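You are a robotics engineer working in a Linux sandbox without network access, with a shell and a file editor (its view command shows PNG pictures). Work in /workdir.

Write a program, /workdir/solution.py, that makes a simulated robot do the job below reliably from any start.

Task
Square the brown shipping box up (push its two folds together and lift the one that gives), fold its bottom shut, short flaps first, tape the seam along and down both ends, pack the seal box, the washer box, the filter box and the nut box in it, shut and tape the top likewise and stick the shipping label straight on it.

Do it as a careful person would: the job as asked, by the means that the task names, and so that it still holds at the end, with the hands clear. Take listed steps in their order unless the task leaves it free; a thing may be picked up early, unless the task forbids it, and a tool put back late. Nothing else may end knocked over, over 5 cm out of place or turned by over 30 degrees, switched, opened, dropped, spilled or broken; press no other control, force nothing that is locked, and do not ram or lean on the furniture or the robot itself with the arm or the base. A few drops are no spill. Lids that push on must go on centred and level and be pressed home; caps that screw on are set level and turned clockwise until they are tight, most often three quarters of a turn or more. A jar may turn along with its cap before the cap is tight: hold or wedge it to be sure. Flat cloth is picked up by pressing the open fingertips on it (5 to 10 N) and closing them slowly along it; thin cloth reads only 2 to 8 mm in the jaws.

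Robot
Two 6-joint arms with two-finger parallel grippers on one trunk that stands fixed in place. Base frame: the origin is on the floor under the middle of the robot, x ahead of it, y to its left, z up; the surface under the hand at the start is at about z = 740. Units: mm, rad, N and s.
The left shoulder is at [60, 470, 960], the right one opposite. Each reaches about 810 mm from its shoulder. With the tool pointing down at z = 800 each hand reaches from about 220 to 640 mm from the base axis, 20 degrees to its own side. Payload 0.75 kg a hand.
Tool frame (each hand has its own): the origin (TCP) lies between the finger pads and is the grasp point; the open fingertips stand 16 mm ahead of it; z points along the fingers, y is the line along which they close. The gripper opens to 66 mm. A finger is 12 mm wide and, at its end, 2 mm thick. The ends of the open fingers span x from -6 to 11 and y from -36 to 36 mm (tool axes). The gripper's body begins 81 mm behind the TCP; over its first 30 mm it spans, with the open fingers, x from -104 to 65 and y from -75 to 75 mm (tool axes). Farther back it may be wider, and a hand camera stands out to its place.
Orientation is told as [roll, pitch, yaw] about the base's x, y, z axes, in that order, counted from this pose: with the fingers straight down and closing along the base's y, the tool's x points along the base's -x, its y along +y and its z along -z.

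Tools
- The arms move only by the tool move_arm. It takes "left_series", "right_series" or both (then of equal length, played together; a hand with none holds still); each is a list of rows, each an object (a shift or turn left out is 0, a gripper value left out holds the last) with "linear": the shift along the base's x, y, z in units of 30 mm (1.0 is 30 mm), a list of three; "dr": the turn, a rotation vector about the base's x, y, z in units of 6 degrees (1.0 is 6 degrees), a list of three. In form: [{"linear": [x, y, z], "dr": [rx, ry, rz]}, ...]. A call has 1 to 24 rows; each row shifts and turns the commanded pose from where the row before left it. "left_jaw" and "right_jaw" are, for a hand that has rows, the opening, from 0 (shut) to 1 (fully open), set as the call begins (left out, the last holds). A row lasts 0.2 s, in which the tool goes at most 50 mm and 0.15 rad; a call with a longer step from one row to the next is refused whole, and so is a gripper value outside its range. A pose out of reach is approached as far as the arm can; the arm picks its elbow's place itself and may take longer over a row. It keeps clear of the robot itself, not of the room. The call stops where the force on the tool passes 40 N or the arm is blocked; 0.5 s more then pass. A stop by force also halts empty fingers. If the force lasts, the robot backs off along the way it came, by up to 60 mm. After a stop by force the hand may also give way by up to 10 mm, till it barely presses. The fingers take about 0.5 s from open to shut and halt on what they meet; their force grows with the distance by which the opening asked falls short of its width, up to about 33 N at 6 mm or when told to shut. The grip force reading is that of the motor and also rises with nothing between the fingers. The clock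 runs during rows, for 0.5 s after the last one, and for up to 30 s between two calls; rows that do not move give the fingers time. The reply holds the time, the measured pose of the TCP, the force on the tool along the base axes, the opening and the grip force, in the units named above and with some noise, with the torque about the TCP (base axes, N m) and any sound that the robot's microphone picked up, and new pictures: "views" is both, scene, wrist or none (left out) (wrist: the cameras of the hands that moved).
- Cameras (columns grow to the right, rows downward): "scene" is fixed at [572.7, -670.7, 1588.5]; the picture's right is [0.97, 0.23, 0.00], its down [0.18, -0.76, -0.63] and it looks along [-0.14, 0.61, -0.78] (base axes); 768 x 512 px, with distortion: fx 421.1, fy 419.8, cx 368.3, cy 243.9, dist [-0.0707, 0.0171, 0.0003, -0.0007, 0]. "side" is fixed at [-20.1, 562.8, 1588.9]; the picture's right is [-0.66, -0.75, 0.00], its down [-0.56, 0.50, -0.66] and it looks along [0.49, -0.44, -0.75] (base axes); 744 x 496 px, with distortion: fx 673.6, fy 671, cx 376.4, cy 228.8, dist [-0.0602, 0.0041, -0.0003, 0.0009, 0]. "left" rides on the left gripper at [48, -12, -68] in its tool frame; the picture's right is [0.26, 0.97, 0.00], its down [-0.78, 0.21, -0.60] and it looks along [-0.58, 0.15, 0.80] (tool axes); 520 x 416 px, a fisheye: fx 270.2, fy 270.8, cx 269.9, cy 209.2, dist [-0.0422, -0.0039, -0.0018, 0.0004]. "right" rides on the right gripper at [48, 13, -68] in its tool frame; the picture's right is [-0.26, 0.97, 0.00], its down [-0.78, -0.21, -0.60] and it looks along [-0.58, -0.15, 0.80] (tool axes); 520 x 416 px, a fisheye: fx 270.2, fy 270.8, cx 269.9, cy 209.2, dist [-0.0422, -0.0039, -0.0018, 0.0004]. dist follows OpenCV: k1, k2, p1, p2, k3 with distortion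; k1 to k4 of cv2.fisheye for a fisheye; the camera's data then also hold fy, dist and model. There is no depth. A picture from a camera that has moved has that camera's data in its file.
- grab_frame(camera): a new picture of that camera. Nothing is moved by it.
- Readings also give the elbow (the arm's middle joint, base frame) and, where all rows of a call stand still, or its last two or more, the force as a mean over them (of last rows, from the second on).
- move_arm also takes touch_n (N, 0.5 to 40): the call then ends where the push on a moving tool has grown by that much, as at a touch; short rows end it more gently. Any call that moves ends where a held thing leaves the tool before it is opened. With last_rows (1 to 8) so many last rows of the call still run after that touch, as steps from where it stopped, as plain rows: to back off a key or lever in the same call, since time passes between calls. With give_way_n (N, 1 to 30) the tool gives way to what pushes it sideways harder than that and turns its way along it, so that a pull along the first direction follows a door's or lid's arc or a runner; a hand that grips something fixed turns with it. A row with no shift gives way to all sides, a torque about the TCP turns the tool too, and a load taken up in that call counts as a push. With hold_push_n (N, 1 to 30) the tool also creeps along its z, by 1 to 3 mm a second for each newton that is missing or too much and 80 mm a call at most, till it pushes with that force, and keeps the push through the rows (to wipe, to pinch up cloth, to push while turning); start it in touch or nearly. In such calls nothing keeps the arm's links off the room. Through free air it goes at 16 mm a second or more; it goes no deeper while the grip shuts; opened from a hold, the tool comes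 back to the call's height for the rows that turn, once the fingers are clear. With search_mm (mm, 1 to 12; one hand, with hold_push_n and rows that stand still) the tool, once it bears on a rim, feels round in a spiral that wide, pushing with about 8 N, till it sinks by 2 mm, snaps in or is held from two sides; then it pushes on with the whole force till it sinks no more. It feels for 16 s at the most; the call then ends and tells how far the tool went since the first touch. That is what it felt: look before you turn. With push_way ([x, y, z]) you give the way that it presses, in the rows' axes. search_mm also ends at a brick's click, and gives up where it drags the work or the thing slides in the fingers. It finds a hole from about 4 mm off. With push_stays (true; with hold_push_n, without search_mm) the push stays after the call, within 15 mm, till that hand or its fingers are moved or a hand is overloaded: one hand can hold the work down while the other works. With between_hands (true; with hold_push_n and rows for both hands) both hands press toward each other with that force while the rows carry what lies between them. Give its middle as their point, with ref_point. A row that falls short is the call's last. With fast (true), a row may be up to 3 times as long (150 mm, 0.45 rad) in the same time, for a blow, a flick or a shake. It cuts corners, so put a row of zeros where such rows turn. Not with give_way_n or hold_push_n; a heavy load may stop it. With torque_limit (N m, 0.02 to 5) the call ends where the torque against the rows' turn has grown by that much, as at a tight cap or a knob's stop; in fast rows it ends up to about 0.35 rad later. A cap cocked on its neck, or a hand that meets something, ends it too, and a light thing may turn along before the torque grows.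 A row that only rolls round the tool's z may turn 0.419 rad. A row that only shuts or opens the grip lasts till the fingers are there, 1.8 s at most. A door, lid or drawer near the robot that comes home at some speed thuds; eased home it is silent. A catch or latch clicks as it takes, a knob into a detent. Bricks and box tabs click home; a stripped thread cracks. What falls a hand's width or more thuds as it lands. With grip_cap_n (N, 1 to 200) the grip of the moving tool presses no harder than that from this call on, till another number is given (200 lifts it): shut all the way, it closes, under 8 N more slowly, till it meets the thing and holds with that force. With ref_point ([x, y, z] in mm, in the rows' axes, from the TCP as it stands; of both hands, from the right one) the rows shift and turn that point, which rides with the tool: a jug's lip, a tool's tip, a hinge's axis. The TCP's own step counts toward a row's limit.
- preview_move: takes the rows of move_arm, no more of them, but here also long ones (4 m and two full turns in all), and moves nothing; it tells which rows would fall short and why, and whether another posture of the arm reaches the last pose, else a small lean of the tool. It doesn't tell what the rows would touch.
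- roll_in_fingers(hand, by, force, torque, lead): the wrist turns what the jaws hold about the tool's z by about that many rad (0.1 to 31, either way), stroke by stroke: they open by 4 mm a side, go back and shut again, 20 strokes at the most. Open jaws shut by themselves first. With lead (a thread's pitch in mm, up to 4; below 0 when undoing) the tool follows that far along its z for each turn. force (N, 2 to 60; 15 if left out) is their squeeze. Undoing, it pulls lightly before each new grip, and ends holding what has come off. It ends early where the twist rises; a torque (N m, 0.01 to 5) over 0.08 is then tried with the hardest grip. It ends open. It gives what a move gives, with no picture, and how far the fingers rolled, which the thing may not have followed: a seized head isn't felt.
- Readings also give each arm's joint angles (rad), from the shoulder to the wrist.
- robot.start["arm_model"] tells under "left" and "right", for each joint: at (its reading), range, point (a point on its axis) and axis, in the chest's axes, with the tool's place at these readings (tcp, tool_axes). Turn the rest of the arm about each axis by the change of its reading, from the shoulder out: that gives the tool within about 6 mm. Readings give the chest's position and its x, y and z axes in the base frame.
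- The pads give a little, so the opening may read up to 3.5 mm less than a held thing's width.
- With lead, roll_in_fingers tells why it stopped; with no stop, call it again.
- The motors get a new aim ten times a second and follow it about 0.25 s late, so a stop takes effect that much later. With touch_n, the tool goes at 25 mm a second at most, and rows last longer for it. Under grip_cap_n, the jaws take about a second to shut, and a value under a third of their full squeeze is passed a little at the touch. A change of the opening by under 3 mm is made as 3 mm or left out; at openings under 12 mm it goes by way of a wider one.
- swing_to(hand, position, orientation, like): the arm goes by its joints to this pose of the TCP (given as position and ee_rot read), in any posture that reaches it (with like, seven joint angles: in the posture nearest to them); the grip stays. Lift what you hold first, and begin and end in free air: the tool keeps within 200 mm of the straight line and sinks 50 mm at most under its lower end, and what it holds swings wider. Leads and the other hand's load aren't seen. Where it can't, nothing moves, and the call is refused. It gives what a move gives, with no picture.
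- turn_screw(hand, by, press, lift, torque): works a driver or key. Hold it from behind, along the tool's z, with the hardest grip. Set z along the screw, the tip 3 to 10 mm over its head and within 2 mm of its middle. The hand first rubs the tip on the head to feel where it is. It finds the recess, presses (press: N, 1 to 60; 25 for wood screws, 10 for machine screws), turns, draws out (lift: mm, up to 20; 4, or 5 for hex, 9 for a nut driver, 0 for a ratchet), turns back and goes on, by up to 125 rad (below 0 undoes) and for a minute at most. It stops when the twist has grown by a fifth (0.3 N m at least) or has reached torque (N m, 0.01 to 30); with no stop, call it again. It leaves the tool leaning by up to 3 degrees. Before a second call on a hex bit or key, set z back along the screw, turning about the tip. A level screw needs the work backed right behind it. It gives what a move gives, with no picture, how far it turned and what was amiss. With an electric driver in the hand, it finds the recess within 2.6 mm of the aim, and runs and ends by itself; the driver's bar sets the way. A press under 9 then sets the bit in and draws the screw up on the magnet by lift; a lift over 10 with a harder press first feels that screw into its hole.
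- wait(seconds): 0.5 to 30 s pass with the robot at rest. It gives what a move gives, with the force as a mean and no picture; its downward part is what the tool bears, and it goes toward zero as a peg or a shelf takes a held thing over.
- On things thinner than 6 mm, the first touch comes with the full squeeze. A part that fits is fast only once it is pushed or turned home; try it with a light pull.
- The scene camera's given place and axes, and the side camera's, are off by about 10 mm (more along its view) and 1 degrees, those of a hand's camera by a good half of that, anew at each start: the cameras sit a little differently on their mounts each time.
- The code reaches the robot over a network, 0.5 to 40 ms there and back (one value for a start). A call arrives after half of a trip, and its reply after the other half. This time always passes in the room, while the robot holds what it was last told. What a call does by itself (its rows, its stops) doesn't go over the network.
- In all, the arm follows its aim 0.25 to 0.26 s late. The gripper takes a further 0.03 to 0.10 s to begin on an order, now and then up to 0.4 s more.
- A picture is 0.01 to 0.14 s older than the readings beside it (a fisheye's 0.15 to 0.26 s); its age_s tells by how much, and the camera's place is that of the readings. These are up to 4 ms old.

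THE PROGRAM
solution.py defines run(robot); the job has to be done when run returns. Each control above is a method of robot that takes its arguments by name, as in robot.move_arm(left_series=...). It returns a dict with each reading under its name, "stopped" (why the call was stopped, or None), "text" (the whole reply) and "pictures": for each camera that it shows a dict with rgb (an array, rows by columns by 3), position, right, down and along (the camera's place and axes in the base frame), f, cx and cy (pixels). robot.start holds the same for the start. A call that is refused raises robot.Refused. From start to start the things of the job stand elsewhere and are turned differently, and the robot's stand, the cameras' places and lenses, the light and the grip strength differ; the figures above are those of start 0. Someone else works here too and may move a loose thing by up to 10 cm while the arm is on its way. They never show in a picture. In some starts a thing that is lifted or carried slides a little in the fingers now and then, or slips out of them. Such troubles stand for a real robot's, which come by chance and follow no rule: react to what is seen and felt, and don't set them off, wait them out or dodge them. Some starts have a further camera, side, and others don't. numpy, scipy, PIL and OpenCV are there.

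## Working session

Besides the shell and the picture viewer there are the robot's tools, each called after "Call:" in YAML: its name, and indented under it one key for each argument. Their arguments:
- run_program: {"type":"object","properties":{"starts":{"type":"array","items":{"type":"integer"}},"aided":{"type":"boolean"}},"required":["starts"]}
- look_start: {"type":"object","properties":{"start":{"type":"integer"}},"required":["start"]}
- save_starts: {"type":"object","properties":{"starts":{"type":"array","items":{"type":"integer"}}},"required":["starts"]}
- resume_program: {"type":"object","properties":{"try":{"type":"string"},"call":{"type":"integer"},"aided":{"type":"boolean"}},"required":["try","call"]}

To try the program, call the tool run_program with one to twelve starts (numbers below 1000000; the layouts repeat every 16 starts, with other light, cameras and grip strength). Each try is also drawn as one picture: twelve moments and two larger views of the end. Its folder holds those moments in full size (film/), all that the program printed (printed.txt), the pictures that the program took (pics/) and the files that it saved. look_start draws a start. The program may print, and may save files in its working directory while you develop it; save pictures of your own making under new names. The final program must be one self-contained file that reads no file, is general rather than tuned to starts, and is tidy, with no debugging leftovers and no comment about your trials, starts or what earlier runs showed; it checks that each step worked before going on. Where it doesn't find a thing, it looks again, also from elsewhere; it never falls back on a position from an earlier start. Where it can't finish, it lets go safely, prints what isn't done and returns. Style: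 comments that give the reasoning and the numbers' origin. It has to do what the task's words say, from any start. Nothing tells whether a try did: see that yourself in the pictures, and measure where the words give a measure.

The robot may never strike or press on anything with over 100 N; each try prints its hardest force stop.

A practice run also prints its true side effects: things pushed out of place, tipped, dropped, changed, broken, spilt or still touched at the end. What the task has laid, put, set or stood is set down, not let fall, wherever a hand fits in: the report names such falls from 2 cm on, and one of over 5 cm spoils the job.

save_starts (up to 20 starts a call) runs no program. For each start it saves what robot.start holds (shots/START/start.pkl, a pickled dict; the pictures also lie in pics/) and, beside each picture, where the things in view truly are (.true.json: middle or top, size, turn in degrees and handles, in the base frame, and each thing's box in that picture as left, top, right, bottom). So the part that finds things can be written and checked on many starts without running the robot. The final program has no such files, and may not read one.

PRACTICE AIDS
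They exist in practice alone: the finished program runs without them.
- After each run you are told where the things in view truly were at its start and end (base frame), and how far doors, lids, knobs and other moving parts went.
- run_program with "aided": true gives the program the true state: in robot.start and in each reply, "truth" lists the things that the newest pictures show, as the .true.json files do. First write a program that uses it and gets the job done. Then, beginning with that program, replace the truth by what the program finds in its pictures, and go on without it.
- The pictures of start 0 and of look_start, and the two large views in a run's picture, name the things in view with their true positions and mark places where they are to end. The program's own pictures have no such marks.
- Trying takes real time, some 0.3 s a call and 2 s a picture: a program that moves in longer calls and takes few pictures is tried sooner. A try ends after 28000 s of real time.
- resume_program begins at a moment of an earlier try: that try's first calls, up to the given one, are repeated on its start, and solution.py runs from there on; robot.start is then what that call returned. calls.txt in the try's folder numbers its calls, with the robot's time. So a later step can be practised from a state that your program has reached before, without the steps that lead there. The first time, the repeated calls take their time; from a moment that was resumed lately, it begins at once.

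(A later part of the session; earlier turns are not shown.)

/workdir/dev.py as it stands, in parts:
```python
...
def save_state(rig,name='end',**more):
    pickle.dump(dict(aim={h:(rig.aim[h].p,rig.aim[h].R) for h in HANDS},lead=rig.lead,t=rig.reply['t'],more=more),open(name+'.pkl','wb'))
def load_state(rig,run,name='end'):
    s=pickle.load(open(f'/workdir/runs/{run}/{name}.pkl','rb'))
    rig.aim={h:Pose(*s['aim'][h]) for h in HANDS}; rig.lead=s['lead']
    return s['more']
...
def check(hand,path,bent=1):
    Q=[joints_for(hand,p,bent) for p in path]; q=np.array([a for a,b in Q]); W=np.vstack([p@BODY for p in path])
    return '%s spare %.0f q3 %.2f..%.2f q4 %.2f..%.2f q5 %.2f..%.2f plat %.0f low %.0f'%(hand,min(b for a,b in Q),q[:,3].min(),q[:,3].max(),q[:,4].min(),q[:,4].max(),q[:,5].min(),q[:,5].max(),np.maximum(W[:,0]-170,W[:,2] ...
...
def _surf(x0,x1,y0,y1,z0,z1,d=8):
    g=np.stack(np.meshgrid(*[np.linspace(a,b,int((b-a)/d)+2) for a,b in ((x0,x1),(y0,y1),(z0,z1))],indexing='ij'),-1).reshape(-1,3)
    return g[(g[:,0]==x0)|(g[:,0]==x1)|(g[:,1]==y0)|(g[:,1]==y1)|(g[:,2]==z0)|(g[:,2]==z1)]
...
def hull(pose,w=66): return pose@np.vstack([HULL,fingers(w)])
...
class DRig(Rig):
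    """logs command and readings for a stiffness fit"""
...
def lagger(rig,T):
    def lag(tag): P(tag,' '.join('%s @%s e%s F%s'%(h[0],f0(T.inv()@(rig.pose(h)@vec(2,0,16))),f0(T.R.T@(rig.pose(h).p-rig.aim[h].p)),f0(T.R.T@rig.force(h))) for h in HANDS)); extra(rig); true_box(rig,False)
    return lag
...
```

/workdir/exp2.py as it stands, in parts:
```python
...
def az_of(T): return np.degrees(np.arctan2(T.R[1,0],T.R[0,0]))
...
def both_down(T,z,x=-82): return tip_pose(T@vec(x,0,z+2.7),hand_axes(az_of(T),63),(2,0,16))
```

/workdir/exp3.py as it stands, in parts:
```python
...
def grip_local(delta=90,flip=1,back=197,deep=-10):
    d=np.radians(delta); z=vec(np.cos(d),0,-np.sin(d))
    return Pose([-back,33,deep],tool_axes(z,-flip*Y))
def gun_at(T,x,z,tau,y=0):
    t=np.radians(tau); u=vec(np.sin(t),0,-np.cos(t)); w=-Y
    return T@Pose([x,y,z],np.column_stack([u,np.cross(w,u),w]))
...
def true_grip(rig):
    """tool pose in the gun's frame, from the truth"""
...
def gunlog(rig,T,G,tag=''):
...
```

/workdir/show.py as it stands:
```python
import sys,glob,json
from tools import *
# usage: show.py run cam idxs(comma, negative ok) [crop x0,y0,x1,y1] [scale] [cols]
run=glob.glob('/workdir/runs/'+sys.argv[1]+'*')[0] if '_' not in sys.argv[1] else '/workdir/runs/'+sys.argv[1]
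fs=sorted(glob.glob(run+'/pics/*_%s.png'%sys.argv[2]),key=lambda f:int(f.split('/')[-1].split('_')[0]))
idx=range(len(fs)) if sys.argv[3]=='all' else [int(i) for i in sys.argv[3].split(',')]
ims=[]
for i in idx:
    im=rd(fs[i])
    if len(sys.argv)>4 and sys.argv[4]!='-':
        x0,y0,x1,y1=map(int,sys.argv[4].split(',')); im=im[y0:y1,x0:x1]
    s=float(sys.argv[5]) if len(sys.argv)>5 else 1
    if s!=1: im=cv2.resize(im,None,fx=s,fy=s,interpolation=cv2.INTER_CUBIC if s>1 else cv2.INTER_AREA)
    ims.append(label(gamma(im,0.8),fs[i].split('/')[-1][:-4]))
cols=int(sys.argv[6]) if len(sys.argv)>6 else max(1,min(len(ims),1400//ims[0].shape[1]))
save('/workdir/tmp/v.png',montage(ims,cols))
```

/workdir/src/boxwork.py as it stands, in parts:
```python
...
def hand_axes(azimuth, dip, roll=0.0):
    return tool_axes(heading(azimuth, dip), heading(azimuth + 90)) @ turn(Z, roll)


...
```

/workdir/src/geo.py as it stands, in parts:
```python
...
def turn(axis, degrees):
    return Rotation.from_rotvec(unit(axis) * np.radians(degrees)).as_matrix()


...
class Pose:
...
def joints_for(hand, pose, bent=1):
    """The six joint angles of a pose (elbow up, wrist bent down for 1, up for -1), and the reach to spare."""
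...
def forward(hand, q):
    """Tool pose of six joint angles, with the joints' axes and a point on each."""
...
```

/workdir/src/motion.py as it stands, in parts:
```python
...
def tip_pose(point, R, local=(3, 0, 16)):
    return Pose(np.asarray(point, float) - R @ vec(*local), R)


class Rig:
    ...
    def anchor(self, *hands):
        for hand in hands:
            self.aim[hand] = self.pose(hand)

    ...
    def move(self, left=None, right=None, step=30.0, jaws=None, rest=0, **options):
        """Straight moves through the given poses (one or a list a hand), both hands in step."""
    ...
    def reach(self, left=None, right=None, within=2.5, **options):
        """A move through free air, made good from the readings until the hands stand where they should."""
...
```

Call:
resume_program:
  try: "038_start4"
  call: 175
  aided: true

```text
start 4: the program ran to its end; ended at 377 s after 22 calls; force stops 0; side effects: ct gun is still touched; ct carton back bottom is still touched; ct carton front bottom is still touched; picture: runs/039_start4/film.png
truly, at the start (base frame, mm): brown shipping box middle [410.0, 50.0, 742.0], turned -90.0 degrees; seal box middle [631.0, 421.0, 764.0], turned 150.0 degrees; brown shipping box inside top [365.0, 50.0, 818.0], turned -90.0 degrees; washer box middle [579.0, 336.0, 766.0], turned 145.0 degrees; filter box middle [521.0, 489.0, 763.0], turned 147.0 degrees; nut box middle [468.0, 405.0, 765.0], turned 151.0 degrees; shipping label middle [450.0, -450.0, 821.0], turned -90.0 degrees; brown shipping box back bottom flap middle [321.0, -100.0, 751.0], turned to 0.0 degrees (shut 90.0, open 0.0); brown shipping box back wall middle [410.0, -100.0, 751.0], turned to 178.0 degrees (shut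 90.0, open 0.0); brown shipping box front bottom flap middle [321.0, 50.0, 742.0], turned to 0.0 degrees (shut 90.0, open 0.0); brown shipping box left bottom flap middle [325.0, 85.0, 748.0], turned to 0.0 degrees (shut 90.0, open 0.0); brown shipping box back top flap middle [499.0, -100.0, 751.0], turned to 0.0 degrees (shut 90.0, open 0.0); brown shipping box left wall middle [410.0, 85.0, 748.0], turned to 2.0 degrees (shut 90.0, open 0.0); brown shipping box front top flap middle [499.0, 50.0, 742.0], turned to 0.0 degrees (shut 90.0, open 0.0); brown shipping box left top flap middle [495.0, 85.0, 748.0], turned to 0.0 degrees (shut 90.0, open 0.0); red tape gun middle [410.0, -315.0, 775.0], turned 0.0 degrees
truly, at the end (base frame, mm): brown shipping box middle [367.0, -63.0, 866.0], turned -56.0 degrees; seal box middle [631.0, 421.0, 764.0], turned 150.0 degrees; brown shipping box inside top [430.0, -20.0, 911.0], turned -56.0 degrees; washer box middle [579.0, 336.0, 766.0], turned 145.0 degrees; filter box middle [521.0, 489.0, 763.0], turned 147.0 degrees; nut box middle [468.0, 405.0, 765.0], turned 151.0 degrees; shipping label middle [450.0, -450.0, 821.0], turned -90.0 degrees; brown shipping box left bottom flap middle [389.0, 40.0, 913.0], turned to 90.0 degrees (shut 90.0, open 0.0); brown shipping box left wall middle [368.0, 72.0, 866.0], turned to 89.6 degrees (shut 90.0, open 0.0); red tape gun middle [431.0, -15.0, 1082.0], turned -51.0 degrees; brown shipping box back bottom flap middle [463.0, 1.0, 917.0], turned to 90.3 degrees (shut 90.0, open 0.0); brown shipping box front bottom flap middle [398.0, -42.0, 917.0], turned to 89.5 degrees (shut 90.0, open 0.0); brown shipping box back wall middle [495.0, 22.0, 866.0], turned to 90.4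 degrees (shut 90.0, open 0.0); brown shipping box left top flap middle [368.0, 72.0, 781.0], turned to -0.0 degrees (shut 90.0, open 0.0); brown shipping box right bottom flap middle [472.0, -81.0, 913.0], turned to 90.0 degrees (shut 90.0, open 0.0); brown shipping box back top flap middle [494.0, 22.0, 778.0], turned to 1.5 degrees (shut 90.0, open 0.0)
truly, parts that move: brown shipping box back bottom flap turns from 90 (shut) to 0 (open) degrees: 0 at the start, 0 to 90.3 on the way, 90.3 at the end; brown shipping box back wall turns from 90 (shut) to 0 (open) degrees: 178 at the start, 90.3 to 178 on the way, 90.4 at the end; brown shipping box front bottom flap turns from 90 (shut) to 0 (open) degrees: 0 at the start, 0 to 89.5 on the way, 89.5 at the end; brown shipping box left bottom flap turns from 90 (shut) to 0 (open) degrees: 0 at the start, 0 to 90 on the way, 90 at the end; brown shipping box back top flap turns from 90 (shut) to 0 (open) degrees: 0 at the start, 0 to 1.5 on the way, 1.5 at the end; brown shipping box left wall turns from 90 (shut) to 0 (open) degrees: 2 at the start, 2 to 89.7 on the way, 89.6 at the end; brown shipping box front top flap turns from 90 (shut) to 0 (open) degrees: 0 at the start, 0 to 0.8 on the way, 0.7 at the end; brown shipping box left top flap turns from 90 (shut) to 0 (open) degrees: 0 at the start, 0 to 0 on the way, -0 at the end
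```

```bash
cd /workdir; ./last; ./py show.py 039 side 1,2,3,4 100,40,420,280 2 2
```

```text
== 039_start4  (197 calls)
   grip p [-196.6 35.3 -3.8] delta 39.6 twist -1.3 w 21.7
 cmd [135 -0 -55] read [137 1 -51] true [137 3 -51] tau 0 lean 1 dl 39 tw -2 F[1 -5 -10] w21.7 bb=90 fb=89
 cmd [125 -0 -55] read [126 3 -49] true [127 3 -50] tau 0 lean 1 dl 39 tw -2 F[1 1 -6] w21.7 bb=90 fb=89
 cmd [115 -0 -55] read [126 3 -49] true [127 5 -50] tau 1 lean 1 dl 39 tw -2 F[2 -0 -7] w21.7 bb=90 fb=89
 cmd [108 -0 -55] read [126 3 -49] true [127 4 -50] tau 2 lean 1 dl 39 tw -2 F[2 1 -6] w21.7 bb=90 fb=89
 cmd [108 -0 -45] read [125 3 -40] true [127 4 -41] tau 2 lean 1 dl 39 tw -2 F[3 -5 -10] w21.7 bb=90 fb=89
 cmd [108 -0 -35] read [125 1 -31] true [125 2 -31] tau 1 lean 0 dl 40 tw -1 F[3 -4 -9] w21.7 bb=90 fb=89
 cmd [108 -0 -20] read [125 3 -14] true [127 4 -15] tau 2 lean 1 dl 40 tw -2 F[3 -7 -9] w21.7 bb=90 fb=89
 cmd [108 -0 -5] read [123 6 1] true [124 8 0] tau 2 lean 2 dl 39 tw -2 F[3 -13 -9] w21.7 bb=90 fb=89
 cmd [108 -0 5] read [114 5 10] true [115 7 10] tau 1 lean 1 dl 39 tw -1 F[1 -12 -10] w21.7 bb=90 fb=89
 cmd [100 0 8] read [99 4 14] true [99 6 14] tau 5 lean 1 dl 39 tw -2 F[3 -13 -11] w21.7 bb=90 fb=89
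 cmd [85 0 4] read [87 5 12] true [86 6 13] tau 11 lean 1 dl 39 tw -1 F[3 -12 -10] w21.7 bb=90 fb=90
 cmd [60 -0 4] read [61 5 12] true [60 7 13] tau 16 lean 2 dl 39 tw -2 F[6 -13 -10] w21.7 bb=90 fb=90
 cmd [30 -0 4] read [30 6 12] true [31 9 13] tau 21 lean 2 dl 39 tw -2 F[8 -14 -9] w21.7 bb=90 fb=90
 cmd [-0 -0 4] read [-0 6 12] true [-0 9 13] tau 21 lean 2 dl 39 tw -2 F[10 -15 -10] w21.7 bb=90 fb=90
['brown shipping box', 'seal box', 'inside', 'washer box', 'filter box', 'nut box', 'shipping label', 'left bottom flap', 'left wall', 'red tape gun', 'back bottom flap', 'front bottom flap', 'back wa
```

View /workdir/tmp/v.png

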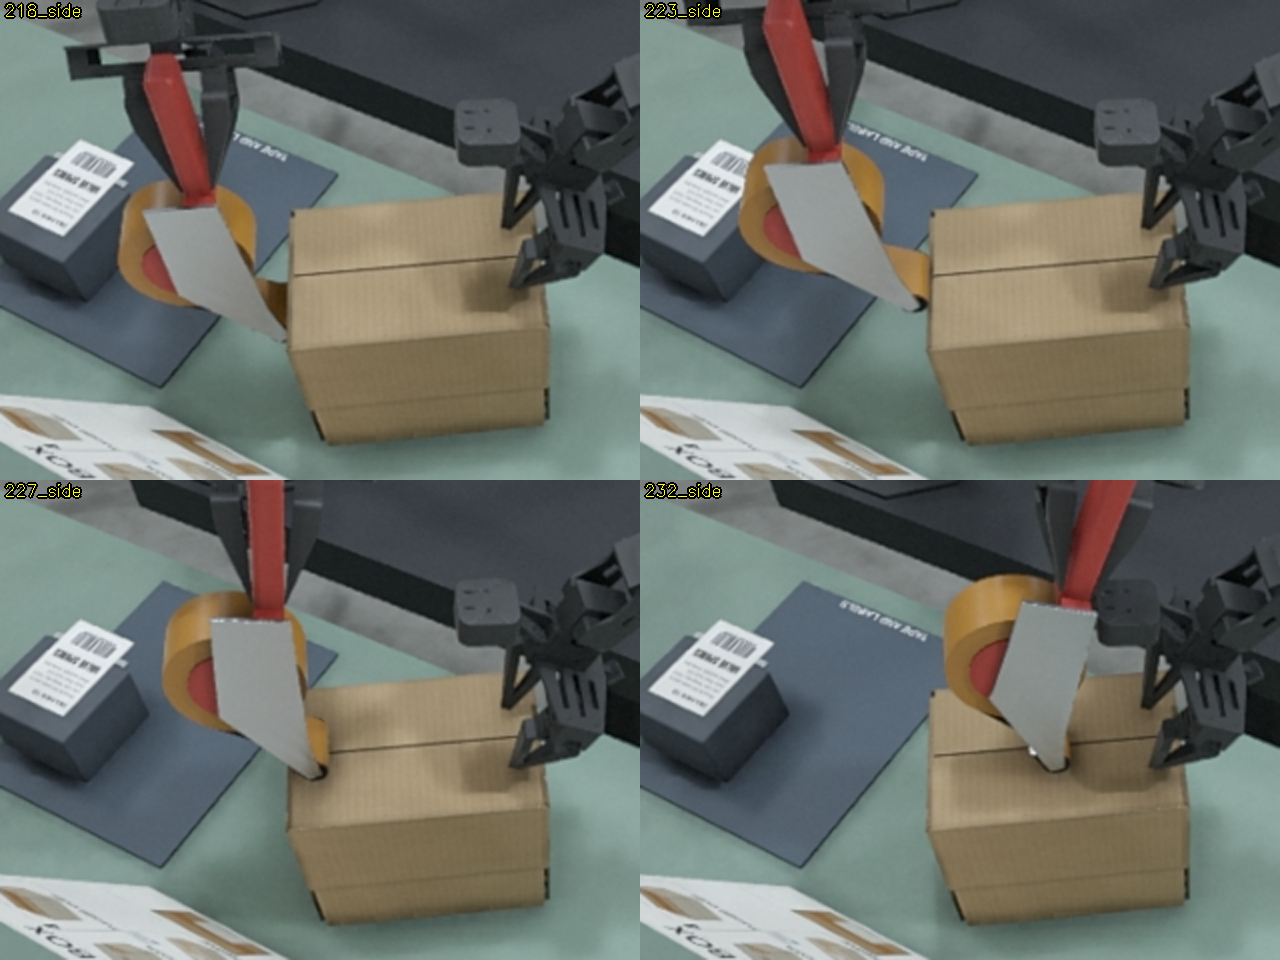

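```bash
cd /workdir; cat > solution.py <<'EOF'
import sys
sys.path.insert(0,'/workdir')
from exp3 import *
def run(robot):
    rig=DRig(robot); S=load_state(rig,'039_start4','mid'); T=Pose(*S['T']); G=Pose(*S['G'])
    robot.grab_frame(camera='side'); rig.reply=robot.wait(seconds=0.5)
    rig.move(right=[gun_at(T,0,30,20)@G,gun_at(T,95,30,10,-6)@G]); gunlog(rig,T,G)
    for p in [(95,5,10,-6),(95,-5,10,-6),(95,-12,10,-6),(80,-12,10,-6),(65,-12,10,-6),(65,-22,10,-6),(50,-22,10,-6),(30,-22,10,-6),(0,-22,10,-6)]:
        rig.move(right=gun_at(T,*p)@G,step=6); gunlog(rig,T,G)
        if p[:2] in ((95,-12),(65,-12),(50,-22),(0,-22)): robot.grab_frame(camera='side')
    robot.grab_frame(camera='left'); robot.grab_frame(camera='scene')
    save_state(rig,'mid',T=(T.p,T.R),G=(G.p,G.R))
EOF
```

```text
(no output)
```

Call:
resume_program:
  try: "039_start4"
  call: 197
  aided: true

```text
start 4: the program ran to its end; ended at 390 s after 18 calls; force stops 0; side effects: ct gun is still touched; ct carton back bottom is still touched; picture: runs/040_start4/film.png
truly, at the start (base frame, mm): brown shipping box middle [410.0, 50.0, 742.0], turned -90.0 degrees; seal box middle [631.0, 421.0, 764.0], turned 150.0 degrees; brown shipping box inside top [365.0, 50.0, 818.0], turned -90.0 degrees; washer box middle [579.0, 336.0, 766.0], turned 145.0 degrees; filter box middle [521.0, 489.0, 763.0], turned 147.0 degrees; nut box middle [468.0, 405.0, 765.0], turned 151.0 degrees; shipping label middle [450.0, -450.0, 821.0], turned -90.0 degrees; brown shipping box back bottom flap middle [321.0, -100.0, 751.0], turned to 0.0 degrees (shut 90.0, open 0.0); brown shipping box back wall middle [410.0, -100.0, 751.0], turned to 178.0 degrees (shut 90.0,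 open 0.0); brown shipping box front bottom flap middle [321.0, 50.0, 742.0], turned to 0.0 degrees (shut 90.0, open 0.0); brown shipping box left bottom flap middle [325.0, 85.0, 748.0], turned to 0.0 degrees (shut 90.0, open 0.0); brown shipping box back top flap middle [499.0, -100.0, 751.0], turned to 0.0 degrees (shut 90.0, open 0.0); brown shipping box left wall middle [410.0, 85.0, 748.0], turned to 2.0 degrees (shut 90.0, open 0.0); brown shipping box front top flap middle [499.0, 50.0, 742.0], turned to 0.0 degrees (shut 90.0, open 0.0); brown shipping box left top flap middle [495.0, 85.0, 748.0], turned to 0.0 degrees (shut 90.0, open 0.0); red tape gun middle [410.0, -315.0, 775.0], turned 0.0 degrees
truly, at the end (base frame, mm): brown shipping box middle [367.0, -63.0, 866.0], turned -56.0 degrees; seal box middle [631.0, 421.0, 764.0], turned 150.0 degrees; brown shipping box inside top [431.0, -20.0, 911.0], turned -56.0 degrees; washer box middle [579.0, 336.0, 766.0], turned 145.0 degrees; filter box middle [521.0, 489.0, 763.0], turned 147.0 degrees; nut box middle [468.0, 405.0, 765.0], turned 151.0 degrees; shipping label middle [450.0, -450.0, 821.0], turned -90.0 degrees; brown shipping box left bottom flap middle [390.0, 41.0, 913.0], turned to 90.2 degrees (shut 90.0, open 0.0); brown shipping box left wall middle [369.0, 73.0, 866.0], turned to 89.6 degrees (shut 90.0, open 0.0); red tape gun middle [450.0, -47.0, 1079.0], turned -36.0 degrees; brown shipping box back bottom flap middle [464.0, 1.0, 917.0], turned to 90.3 degrees (shut 90.0, open 0.0); brown shipping box front bottom flap middle [399.0, -41.0, 917.0], turned to 90.4 degrees (shut 90.0, open 0.0); brown shipping box back wall middle [495.0, 23.0, 866.0], turned to 90.4 degrees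 (shut 90.0, open 0.0); brown shipping box left top flap middle [369.0, 72.0, 781.0], turned to -0.0 degrees (shut 90.0, open 0.0); brown shipping box right bottom flap middle [473.0, -81.0, 913.0], turned to 90.3 degrees (shut 90.0, open 0.0); brown shipping box back top flap middle [494.0, 22.0, 778.0], turned to 1.9 degrees (shut 90.0, open 0.0)
truly, parts that move: brown shipping box back bottom flap turns from 90 (shut) to 0 (open) degrees: 0 at the start, 0 to 90.3 on the way, 90.3 at the end; brown shipping box back wall turns from 90 (shut) to 0 (open) degrees: 178 at the start, 90.4 to 178 on the way, 90.4 at the end; brown shipping box front bottom flap turns from 90 (shut) to 0 (open) degrees: 0 at the start, 0 to 90.4 on the way, 90.4 at the end; brown shipping box left bottom flap turns from 90 (shut) to 0 (open) degrees: 0 at the start, 0 to 90.2 on the way, 90.2 at the end; brown shipping box back top flap turns from 90 (shut) to 0 (open) degrees: 0 at the start, 0 to 1.9 on the way, 1.9 at the end; brown shipping box left wall turns from 90 (shut) to 0 (open) degrees: 2 at the start, 2 to 89.6 on the way, 89.6 at the end; brown shipping box front top flap turns from 90 (shut) to 0 (open) degrees: 0 at the start, 0 to 0 on the way, 0 at the end; brown shipping box left top flap turns from 90 (shut) to 0 (open) degrees: 0 at the start, 0 to 0 on the way, -0 at the end
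```

```bash
cd /workdir; ./last; ./py show.py 040 side 1,2,3,4 160,80,400,260 2.5 2
```

```text
== 040_start4  (215 calls)
 cmd [95 -6 30] read [96 -1 31] true [98 1 32] tau 11 lean 1 dl 39 tw -2 F[-4 16 3] w21.7 bb=90 fb=89
 cmd [95 -6 5] read [95 -1 12] true [96 1 13] tau 11 lean 1 dl 39 tw -2 F[-3 14 3] w21.7 bb=90 fb=90
 cmd [95 -6 -5] read [96 2 11] true [96 4 12] tau 10 lean 2 dl 39 tw -1 F[-3 11 7] w21.7 bb=90 fb=90
   >> heard: rip
 cmd [95 -6 -12] read [96 4 11] true [96 6 12] tau 10 lean 3 dl 39 tw -1 F[-1 9 8] w21.7 bb=90 fb=90
 cmd [80 -6 -12] read [88 7 11] true [88 8 12] tau 11 lean 3 dl 39 tw -1 F[3 -9 0] w21.7 bb=90 fb=90
   >> heard: rip
 cmd [65 -6 -12] read [74 6 11] true [74 7 12] tau 11 lean 3 dl 39 tw -1 F[4 -8 -0] w21.7 bb=90 fb=90
 cmd [65 -6 -22] read [71 11 11] true [70 12 12] tau 11 lean 5 dl 40 tw -1 F[-1 7 15] w21.7 bb=90 fb=90
   >> heard: rip
 cmd [50 -6 -22] read [62 13 12] true [62 13 12] tau 11 lean 5 dl 39 tw -2 F[4 -7 6] w21.7 bb=90 fb=90
 cmd [30 -6 -22] read [43 13 12] true [44 13 12] tau 12 lean 4 dl 40 tw -2 F[5 -7 5] w21.7 bb=90 fb=90
   >> heard: rip
 cmd [-0 -6 -22] read [11 13 11] true [12 12 12] tau 12 lean 4 dl 40 tw -2 F[6 -7 4] w21.7 bb=90 fb=90
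   >> heard: rip
```

View /workdir/tmp/v.png

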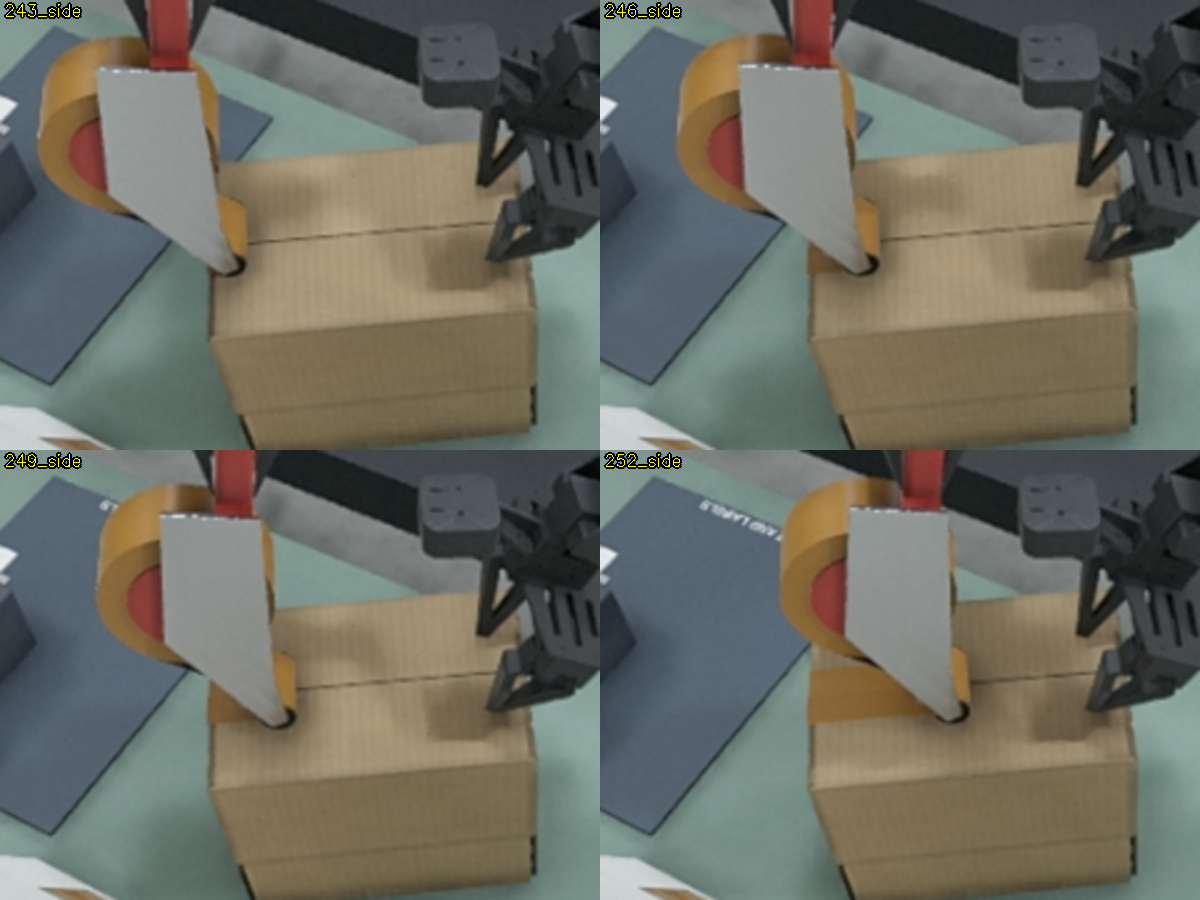

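```bash
cd /workdir; cat > solution.py <<'EOF'
import sys
sys.path.insert(0,'/workdir')
from exp3 import *
def run(robot):
    rig=DRig(robot); S=load_state(rig,'038_start4','ready'); T=Pose(*S['T'])
    robot.grab_frame(camera='side'); rig.reply=robot.wait(seconds=0.5); G=true_grip(rig)
    for p in [(125,-55,0),(110,-55,0),(100,-55,0),(90,-55,0),(80,-55,0),(80,-45,0),(80,-35,0),(90,-20,0),(95,-10,0),(100,-5,0),(95,-3,5),(80,-5,10),(50,-5,15),(20,-5,20),(-10,-5,20)]:
        rig.move(right=gun_at(T,*p,-4)@G,step=6); gunlog(rig,T,G)
        if p[:2] in ((80,-55),(95,-10),(80,-5),(-10,-5)): robot.grab_frame(camera='side')
    robot.grab_frame(camera='left'); robot.grab_frame(camera='scene')
    save_state(rig,'mid',T=(T.p,T.R),G=(G.p,G.R))
EOF
```

```text
(no output)
```

Call:
resume_program:
  try: "038_start4"
  call: 175
  aided: true

```text
start 4: the program ran to its end; ended at 378 s after 23 calls; force stops 0; side effects: ct gun is still touched; ct carton back bottom is still touched; picture: runs/041_start4/film.png
truly, at the start (base frame, mm): brown shipping box middle [410.0, 50.0, 742.0], turned -90.0 degrees; seal box middle [631.0, 421.0, 764.0], turned 150.0 degrees; brown shipping box inside top [365.0, 50.0, 818.0], turned -90.0 degrees; washer box middle [579.0, 336.0, 766.0], turned 145.0 degrees; filter box middle [521.0, 489.0, 763.0], turned 147.0 degrees; nut box middle [468.0, 405.0, 765.0], turned 151.0 degrees; shipping label middle [450.0, -450.0, 821.0], turned -90.0 degrees; brown shipping box back bottom flap middle [321.0, -100.0, 751.0], turned to 0.0 degrees (shut 90.0, open 0.0); brown shipping box back wall middle [410.0, -100.0, 751.0], turned to 178.0 degrees (shut 90.0, open 0.0); brown shipping box front bottom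 flap middle [321.0, 50.0, 742.0], turned to 0.0 degrees (shut 90.0, open 0.0); brown shipping box left bottom flap middle [325.0, 85.0, 748.0], turned to 0.0 degrees (shut 90.0, open 0.0); brown shipping box back top flap middle [499.0, -100.0, 751.0], turned to 0.0 degrees (shut 90.0, open 0.0); brown shipping box left wall middle [410.0, 85.0, 748.0], turned to 2.0 degrees (shut 90.0, open 0.0); brown shipping box front top flap middle [499.0, 50.0, 742.0], turned to 0.0 degrees (shut 90.0, open 0.0); brown shipping box left top flap middle [495.0, 85.0, 748.0], turned to 0.0 degrees (shut 90.0, open 0.0); red tape gun middle [410.0, -315.0, 775.0], turned 0.0 degrees
truly, at the end (base frame, mm): brown shipping box middle [367.0, -63.0, 866.0], turned -56.0 degrees; seal box middle [631.0, 421.0, 764.0], turned 150.0 degrees; brown shipping box inside top [431.0, -20.0, 911.0], turned -56.0 degrees; washer box middle [579.0, 336.0, 766.0], turned 145.0 degrees; filter box middle [521.0, 489.0, 763.0], turned 147.0 degrees; nut box middle [468.0, 405.0, 765.0], turned 151.0 degrees; shipping label middle [450.0, -450.0, 821.0], turned -90.0 degrees; brown shipping box left bottom flap middle [390.0, 41.0, 913.0], turned to 90.0 degrees (shut 90.0, open 0.0); brown shipping box left wall middle [368.0, 72.0, 866.0], turned to 89.6 degrees (shut 90.0, open 0.0); red tape gun middle [426.0, -15.0, 1081.0], turned -52.0 degrees; brown shipping box back bottom flap middle [463.0, 1.0, 917.0], turned to 90.3 degrees (shut 90.0, open 0.0); brown shipping box front bottom flap middle [399.0, -41.0, 917.0], turned to 89.9 degrees (shut 90.0, open 0.0); brown shipping box back wall middle [495.0, 23.0, 866.0], turned to 90.4 degrees (shut 90.0, open 0.0); brown shipping box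 left top flap middle [368.0, 72.0, 781.0], turned to -0.0 degrees (shut 90.0, open 0.0); brown shipping box right bottom flap middle [472.0, -81.0, 913.0], turned to 90.0 degrees (shut 90.0, open 0.0); brown shipping box back top flap middle [494.0, 22.0, 778.0], turned to 1.8 degrees (shut 90.0, open 0.0)
truly, parts that move: brown shipping box back bottom flap turns from 90 (shut) to 0 (open) degrees: 0 at the start, 0 to 90.3 on the way, 90.3 at the end; brown shipping box back wall turns from 90 (shut) to 0 (open) degrees: 178 at the start, 90.4 to 178 on the way, 90.4 at the end; brown shipping box front bottom flap turns from 90 (shut) to 0 (open) degrees: 0 at the start, 0 to 89.9 on the way, 89.9 at the end; brown shipping box left bottom flap turns from 90 (shut) to 0 (open) degrees: 0 at the start, 0 to 90 on the way, 90 at the end; brown shipping box back top flap turns from 90 (shut) to 0 (open) degrees: 0 at the start, 0 to 1.8 on the way, 1.8 at the end; brown shipping box left wall turns from 90 (shut) to 0 (open) degrees: 2 at the start, 2 to 89.6 on the way, 89.6 at the end; brown shipping box front top flap turns from 90 (shut) to 0 (open) degrees: 0 at the start, 0 to 0 on the way, 0 at the end; brown shipping box left top flap turns from 90 (shut) to 0 (open) degrees: 0 at the start, 0 to 0 on the way, -0 at the end
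```

```bash
cd /workdir; ./last; ./py show.py 041 side 1,2,3,4 160,80,400,260 2.5 2
```

```text
== 041_start4  (198 calls)
   grip p [-196.4 35.2 -3.8] delta 39.6 twist -1.3 w 21.7
 cmd [125 -4 -55] read [126 -1 -54] true [127 -0 -54] tau 0 lean 1 dl 39 tw -2 F[1 3 -8] w21.7 bb=90 fb=89
 cmd [110 -4 -55] read [126 -2 -53] true [128 -0 -54] tau 2 lean 1 dl 39 tw -2 F[4 -1 -9] w21.7 bb=90 fb=89
 cmd [100 -4 -55] read [123 -2 -53] true [126 0 -54] tau 3 lean 1 dl 39 tw -2 F[5 -1 -7] w21.7 bb=90 fb=89
 cmd [90 -4 -55] read [119 -1 -51] true [125 0 -53] tau 4 lean 1 dl 39 tw -3 F[7 -11 -9] w21.8 bb=90 fb=89
 cmd [80 -4 -55] read [116 -0 -51] true [125 0 -53] tau 5 lean 1 dl 40 tw -3 F[6 -7 -5] w21.9 bb=90 fb=89
 cmd [80 -4 -45] read [115 -2 -43] true [126 1 -45] tau 6 lean 1 dl 39 tw -4 F[7 -7 -9] w21.9 bb=90 fb=89
   >> heard: rip
 cmd [80 -4 -35] read [115 -1 -30] true [125 2 -32] tau 6 lean 1 dl 39 tw -4 F[6 -3 -5] w21.9 bb=90 fb=89
 cmd [90 -4 -20] read [114 -0 -15] true [126 2 -18] tau 6 lean 1 dl 39 tw -4 F[3 -7 -9] w22.0 bb=90 fb=89
 cmd [95 -4 -10] read [114 0 -5] true [126 3 -7] tau 5 lean 2 dl 39 tw -4 F[2 -8 -9] w22.0 bb=90 fb=89
 cmd [100 -4 -5] read [113 1 -1] true [125 3 -3] tau 5 lean 2 dl 39 tw -4 F[2 -9 -10] w22.1 bb=90 fb=89
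 cmd [95 -4 -3] read [107 1 7] true [118 4 6] tau 9 lean 2 dl 39 tw -4 F[4 -11 -8] w22.0 bb=90 fb=89
 cmd [80 -4 -5] read [107 4 6] true [117 6 6] tau 15 lean 2 dl 39 tw -4 F[7 -12 -7] w21.9 bb=90 fb=89
   >> heard: rip
 cmd [50 -4 -5] read [55 5 11] true [62 5 12] tau 18 lean 2 dl 40 tw -3 F[6 -11 -5] w21.8 bb=90 fb=90
   >> heard: rip
 cmd [20 -4 -5] read [25 6 10] true [33 6 12] tau 24 lean 2 dl 40 tw -3 F[8 -12 -5] w21.8 bb=90 fb=90
   >> heard: rip
 cmd [-10 -4 -5] read [-3 5 10] true [3 4 12] tau 23 lean 2 dl 40 tw -3 F[9 -13 -8] w21.8 bb=90 fb=90
   >> heard: rip
```

View /workdir/tmp/v.png

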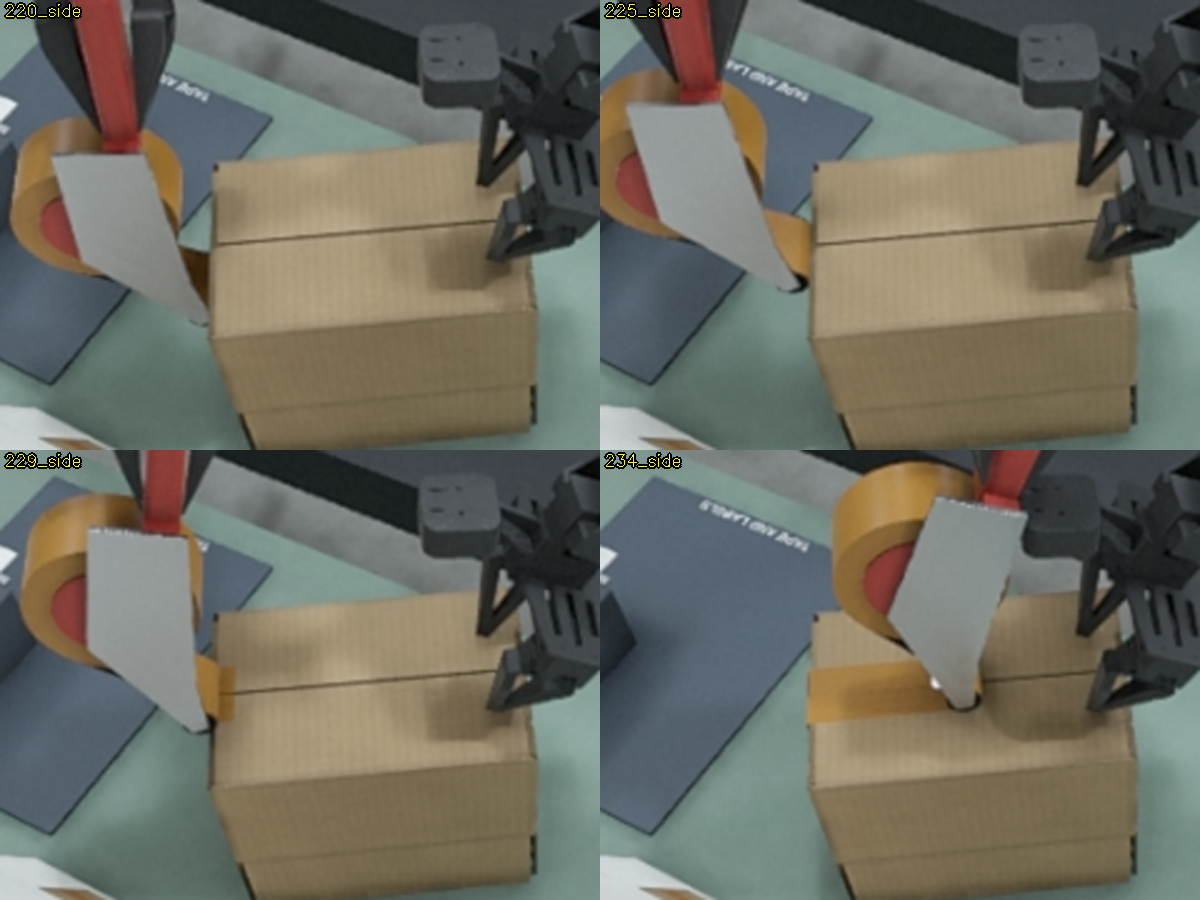

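```bash
cd /workdir; cat >> exp3.py <<'EOF'
def side_hold(T,z,x=20,y=58,az=-35,dip=60):
    return tip_pose(T@vec(x,y,z),hand_axes(az_of(T)+az,dip),(2,0,16))
def gunhull(K):
    from dev import _surf
    return K@np.vstack([_surf(-156,12,-12,113,-29,29),_surf(-295,-156,23,43,-18,18)])
EOF
cat > tmp/a.py <<'EOF'
from exp3 import *
G=grip_local(40,1,196,-3); T=Pose([430,-20,919.75],turn(Z,-56))
for az,dip in ((-35,60),(-50,60),(-60,62)):
  for x in (-40,20,60):
    L=side_hold(T,0,x,60,az,dip); print(az,dip,x,check('left',[L]),[round(gap(hull(L,0),gunhull(gun_at(T,*p,4)))) for p in [(0,12,20),(-60,12,20),(-113,12,20)]])
EOF
./py tmp/a.py
```

```text
-35 60 -40 left spare 75 q3 0.47..0.47 q4 1.06..1.06 q5 -1.09..-1.09 plat 213 low 959 [2, 2, 2]
-35 60 20 left spare 20 q3 0.42..0.42 q4 1.25..1.25 q5 -0.96..-0.96 plat 246 low 959 [2, 1, 1]
-35 60 60 left spare -18 q3 0.39..0.39 q4 1.46..1.46 q5 -0.84..-0.84 plat 269 low 959 [1, 1, 1]
-50 60 -40 left spare 52 q3 0.51..0.51 q4 1.26..1.26 q5 -1.33..-1.33 plat 223 low 959 [2, 1, 1]
-50 60 20 left spare -3 q3 0.48..0.48 q4 1.59..1.59 q5 -1.11..-1.11 plat 257 low 959 [1, 3, 2]
-50 60 60 left spare -41 q3 0.47..0.47 q4 1.57..1.57 q5 -1.10..-1.10 plat 279 low 959 [1, 4, 6]
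-60 62 -40 left spare 33 q3 0.48..0.48 q4 1.42..1.42 q5 -1.43..-1.43 plat 231 low 962 [1, 2, 2]
-60 62 20 left spare -23 q3 0.48..0.48 q4 1.68..1.68 q5 -1.26..-1.26 plat 265 low 962 [2, 2, 13]
-60 62 60 left spare -60 q3 0.48..0.48 q4 1.66..1.66 q5 -1.25..-1.25 plat 287 low 962 [2, 12, 13]
```

```bash
cd /workdir; cat >> exp3.py <<'EOF'
def side_hold(T,z,x=-40,y=62,az=-50,dip=55,roll=-60):
    return tip_pose(T@vec(x,y,z),hand_axes(az_of(T)+az,dip,roll),(2,0,16))
def gunhull(K):
    from dev import _surf
    a=np.radians(np.arange(0,360,10))
    disc=lambda u,v,r,w:np.array([(u+k*r*np.cos(t),v+k*r*np.sin(t),s) for t in a for k in (1,.7,.4) for s in np.linspace(-w,w,7)])
    return K@np.vstack([disc(-103.5,60.5,52.5,24),disc(0,0,12,27),_surf(-175,-60,0,75,-29,-26),_surf(-60,0,-5,40,-29,-26),_surf(-295,-175,23,43,-18,18)])
def armhull(hand,pose):
    q=joints_for(hand,pose)[0]; _,_,pts=forward(hand,q); s,e,w=pts[0],pts[2],pts[3]
    return np.vstack([s+(e-s)*np.linspace(0,1,20)[:,None],e+(w-e)*np.linspace(0,1,20)[:,None]])
EOF
cat > tmp/a.py <<'EOF'
from exp3 import *
G=grip_local(40,1,196,-3)
for yaw in (-56,-42):
 T=Pose([420,-20,919.75],turn(Z,yaw))
 Ks=[gun_at(T,*p,4) for p in [(20,12,20),(-30,12,20),(-70,12,25),(-113,12,35),(-125,-10,50),(-125,-50,50)]]
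 W=np.vstack([gunhull(k) for k in Ks]); H=np.vstack([hull(k@G,22) for k in Ks])
 out=[]
 for az in (-40,-60,-80):
  for dip in (48,55,62):
   for roll in (-90,-60,-30,60,90,120):
    for x in (-80,-30):
     L=side_hold(T,0,x,64,az,dip,roll); q,sp=joints_for('left',L)
     if sp<10 or abs(q[5])>2.9: continue
     h=hull(L,0); out.append((round(gap(W,h)),round(gap(H,h)),round(gap(np.vstack([W,H]),armhull('left',L))),az,dip,roll,x,round(sp),np.round(q[3:],1).tolist()))
 for o in sorted(out,reverse=True)[:10]: print(yaw,o)
 print([o for o in sorted(out,reverse=True) if o[4]==62][:3])
EOF
./py tmp/a.py
```

```text
-56 (31, 87, 47, -80, 48, -90, -80, 38, [0.7, 1.6, -0.3])
-56 (31, 85, 49, -80, 48, 90, -80, 42, [0.7, 1.6, 2.8])
-56 (29, 86, 49, -80, 48, 120, -80, 42, [0.7, 1.6, 2.3])
-56 (29, 85, 47, -80, 48, -60, -80, 39, [0.7, 1.6, -0.8])
-56 (29, 78, 56, -60, 48, -90, -80, 87, [0.8, 1.3, -0.2])
-56 (28, 80, 42, -60, 48, -90, -30, 42, [0.7, 1.4, -0.0])
-56 (28, 61, 47, -80, 48, -30, -80, 39, [0.7, 1.6, -1.3])
-56 (25, 78, 42, -60, 48, -60, -30, 42, [0.7, 1.4, -0.5])
-56 (25, 76, 56, -60, 48, 120, -80, 91, [0.8, 1.3, 2.5])
-56 (25, 76, 56, -60, 48, -60, -80, 87, [0.8, 1.3, -0.7])
[(8, 63, 29, -80, 62, 120, -80, 44, [0.5, 1.6, 2.4]), (8, 63, 29, -80, 62, -60, -80, 40, [0.5, 1.6, -0.7]), (8, 61, 29, -80, 62, -90, -80, 40, [0.5, 1.6, -0.2])]
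-42 (31, 87, 130, -80, 48, -90, -80, 92, [0.8, 1.3, -0.2])
-42 (30, 87, 127, -80, 48, 120, -30, 48, [0.7, 1.4, 2.5])
-42 (30, 87, 126, -80, 48, -60, -30, 44, [0.7, 1.4, -0.6])
-42 (30, 87, 126, -80, 48, -90, -30, 44, [0.7, 1.4, -0.1])
-42 (29, 86, 131, -80, 48, 120, -80, 96, [0.8, 1.3, 2.4])
-42 (29, 85, 130, -80, 48, -60, -80, 93, [0.8, 1.3, -0.7])
-42 (29, 78, 131, -60, 48, -90, -80, 140, [0.8, 1.0, -0.0])
-42 (29, 72, 130, -80, 48, 60, -80, 96, [0.8, 1.3, -2.8])
-42 (28, 80, 124, -60, 48, -90, -30, 92, [0.8, 1.1, 0.1])
-42 (28, 72, 126, -80, 48, 60, -30, 48, [0.7, 1.4, -2.7])
[(8, 64, 111, -80, 62, 120, -30, 38, [0.5, 1.4, 2.7]), (8, 63, 115, -80, 62, 120, -80, 86, [0.5, 1.3, 2.6]), (8, 63, 114, -80, 62, -60, -80, 83, [0.5, 1.3, -0.6])]
```

```bash
cd /workdir; cat > solution.py <<'EOF'
import sys
sys.path.insert(0,'/workdir')
from exp3 import *
def run(robot):
    rig=DRig(robot); S=load_state(rig,'041_start4','mid'); T=Pose(*S['T']); G=Pose(*S['G'])
    robot.grab_frame(camera='side'); rig.reply=robot.wait(seconds=0.5); lag=lagger(rig,T)
    rig.move(left=both_down(T,25,-95),step=8); lag('lifted'); rig.anchor('left'); robot.grab_frame(camera='side')
    hold=lambda z:side_hold(T,z,-75,60,-60,48,-90)
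    rig.move(left=hold(30),jaws={'left':0}); rig.reach(left=hold(15)); lag('over')
    rig.move(left=hold(-15),step=6); lag('hold'); robot.grab_frame(camera='left')
    save_state(rig,'side',T=(T.p,T.R),G=(G.p,G.R))
    for p in [(-40,-5,15),(-80,-5,15),(-110,-5,15),(-125,-5,15),(-125,-12,15),(-125,-20,15),(-125,-30,15),(-125,-40,15),(-125,-60,15)]:
        rig.move(right=gun_at(T,*p,-6)@G,step=6); gunlog(rig,T,G)
        if p[:2] in ((-110,-5),(-125,-20),(-125,-60)): robot.grab_frame(camera='side'); robot.grab_frame(camera='scene')
    lag('end')
EOF
```

```text
(no output)
```

Call:
resume_program:
  try: "041_start4"
  call: 198
  aided: true

```text
start 4: the program ran to its end; ended at 401 s after 26 calls; force stops 1, the hardest at 46 N; side effects: ct gun is still touched; ct carton back bottom is still touched; picture: runs/042_start4/film.png
truly, at the start (base frame, mm): brown shipping box middle [410.0, 50.0, 742.0], turned -90.0 degrees; seal box middle [631.0, 421.0, 764.0], turned 150.0 degrees; brown shipping box inside top [365.0, 50.0, 818.0], turned -90.0 degrees; washer box middle [579.0, 336.0, 766.0], turned 145.0 degrees; filter box middle [521.0, 489.0, 763.0], turned 147.0 degrees; nut box middle [468.0, 405.0, 765.0], turned 151.0 degrees; shipping label middle [450.0, -450.0, 821.0], turned -90.0 degrees; brown shipping box back bottom flap middle [321.0, -100.0, 751.0], turned to 0.0 degrees (shut 90.0, open 0.0); brown shipping box back wall middle [410.0, -100.0, 751.0], turned to 178.0 degrees (shut 90.0, open 0.0); brown shipping box front bottom flap middle [321.0, 50.0, 742.0], turned to 0.0 degrees (shut 90.0, open 0.0); brown shipping box left bottom flap middle [325.0, 85.0, 748.0], turned to 0.0 degrees (shut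 90.0, open 0.0); brown shipping box back top flap middle [499.0, -100.0, 751.0], turned to 0.0 degrees (shut 90.0, open 0.0); brown shipping box left wall middle [410.0, 85.0, 748.0], turned to 2.0 degrees (shut 90.0, open 0.0); brown shipping box front top flap middle [499.0, 50.0, 742.0], turned to 0.0 degrees (shut 90.0, open 0.0); brown shipping box left top flap middle [495.0, 85.0, 748.0], turned to 0.0 degrees (shut 90.0, open 0.0); red tape gun middle [410.0, -315.0, 775.0], turned 0.0 degrees
truly, at the end (base frame, mm): brown shipping box middle [365.0, -63.0, 866.0], turned -54.0 degrees; seal box middle [631.0, 421.0, 764.0], turned 150.0 degrees; brown shipping box inside top [427.0, -18.0, 911.0], turned -54.0 degrees; washer box middle [579.0, 336.0, 766.0], turned 145.0 degrees; filter box middle [521.0, 489.0, 763.0], turned 147.0 degrees; nut box middle [468.0, 405.0, 765.0], turned 151.0 degrees; shipping label middle [450.0, -450.0, 821.0], turned -90.0 degrees; brown shipping box left bottom flap middle [384.0, 41.0, 913.0], turned to 90.9 degrees (shut 90.0, open 0.0); red tape gun middle [370.0, 62.0, 1080.0], turned -54.0 degrees; brown shipping box back bottom flap middle [459.0, 4.0, 917.0], turned to 90.4 degrees (shut 90.0, open 0.0); brown shipping box back wall middle [490.0, 27.0, 866.0], turned to 90.5 degrees (shut 90.0, open 0.0); brown shipping box left wall middle [362.0, 72.0, 866.0], turned to 89.5 degrees (shut 90.0, open 0.0); brown shipping box front bottom flap middle [396.0, -41.0, 917.0], turned to 90.1 degrees (shut 90.0, open 0.0); brown shipping box right bottom flap middle [471.0, -78.0, 913.0], turned to 91.0 degrees (shut 90.0, open 0.0); brown shipping box left top flap middle [362.0, 72.0, 781.0], turned to -0.0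 degrees (shut 90.0, open 0.0); brown shipping box back top flap middle [491.0, 28.0, 778.0], turned to -2.0 degrees (shut 90.0, open 0.0)
truly, parts that move: brown shipping box back bottom flap turns from 90 (shut) to 0 (open) degrees: 0 at the start, 0 to 90.4 on the way, 90.4 at the end; brown shipping box back wall turns from 90 (shut) to 0 (open) degrees: 178 at the start, 90.4 to 178 on the way, 90.5 at the end; brown shipping box front bottom flap turns from 90 (shut) to 0 (open) degrees: 0 at the start, 0 to 90.1 on the way, 90.1 at the end; brown shipping box left bottom flap turns from 90 (shut) to 0 (open) degrees: 0 at the start, 0 to 90.9 on the way, 90.9 at the end; brown shipping box back top flap turns from 90 (shut) to 0 (open) degrees: 0 at the start, -2 to 1.8 on the way, -2 at the end; brown shipping box left wall turns from 90 (shut) to 0 (open) degrees: 2 at the start, 2 to 89.6 on the way, 89.5 at the end; brown shipping box front top flap turns from 90 (shut) to 0 (open) degrees: 0 at the start, 0 to 0 on the way, 0 at the end; brown shipping box left top flap turns from 90 (shut) to 0 (open) degrees: 0 at the start, 0 to 0 on the way, -0 at the end
```

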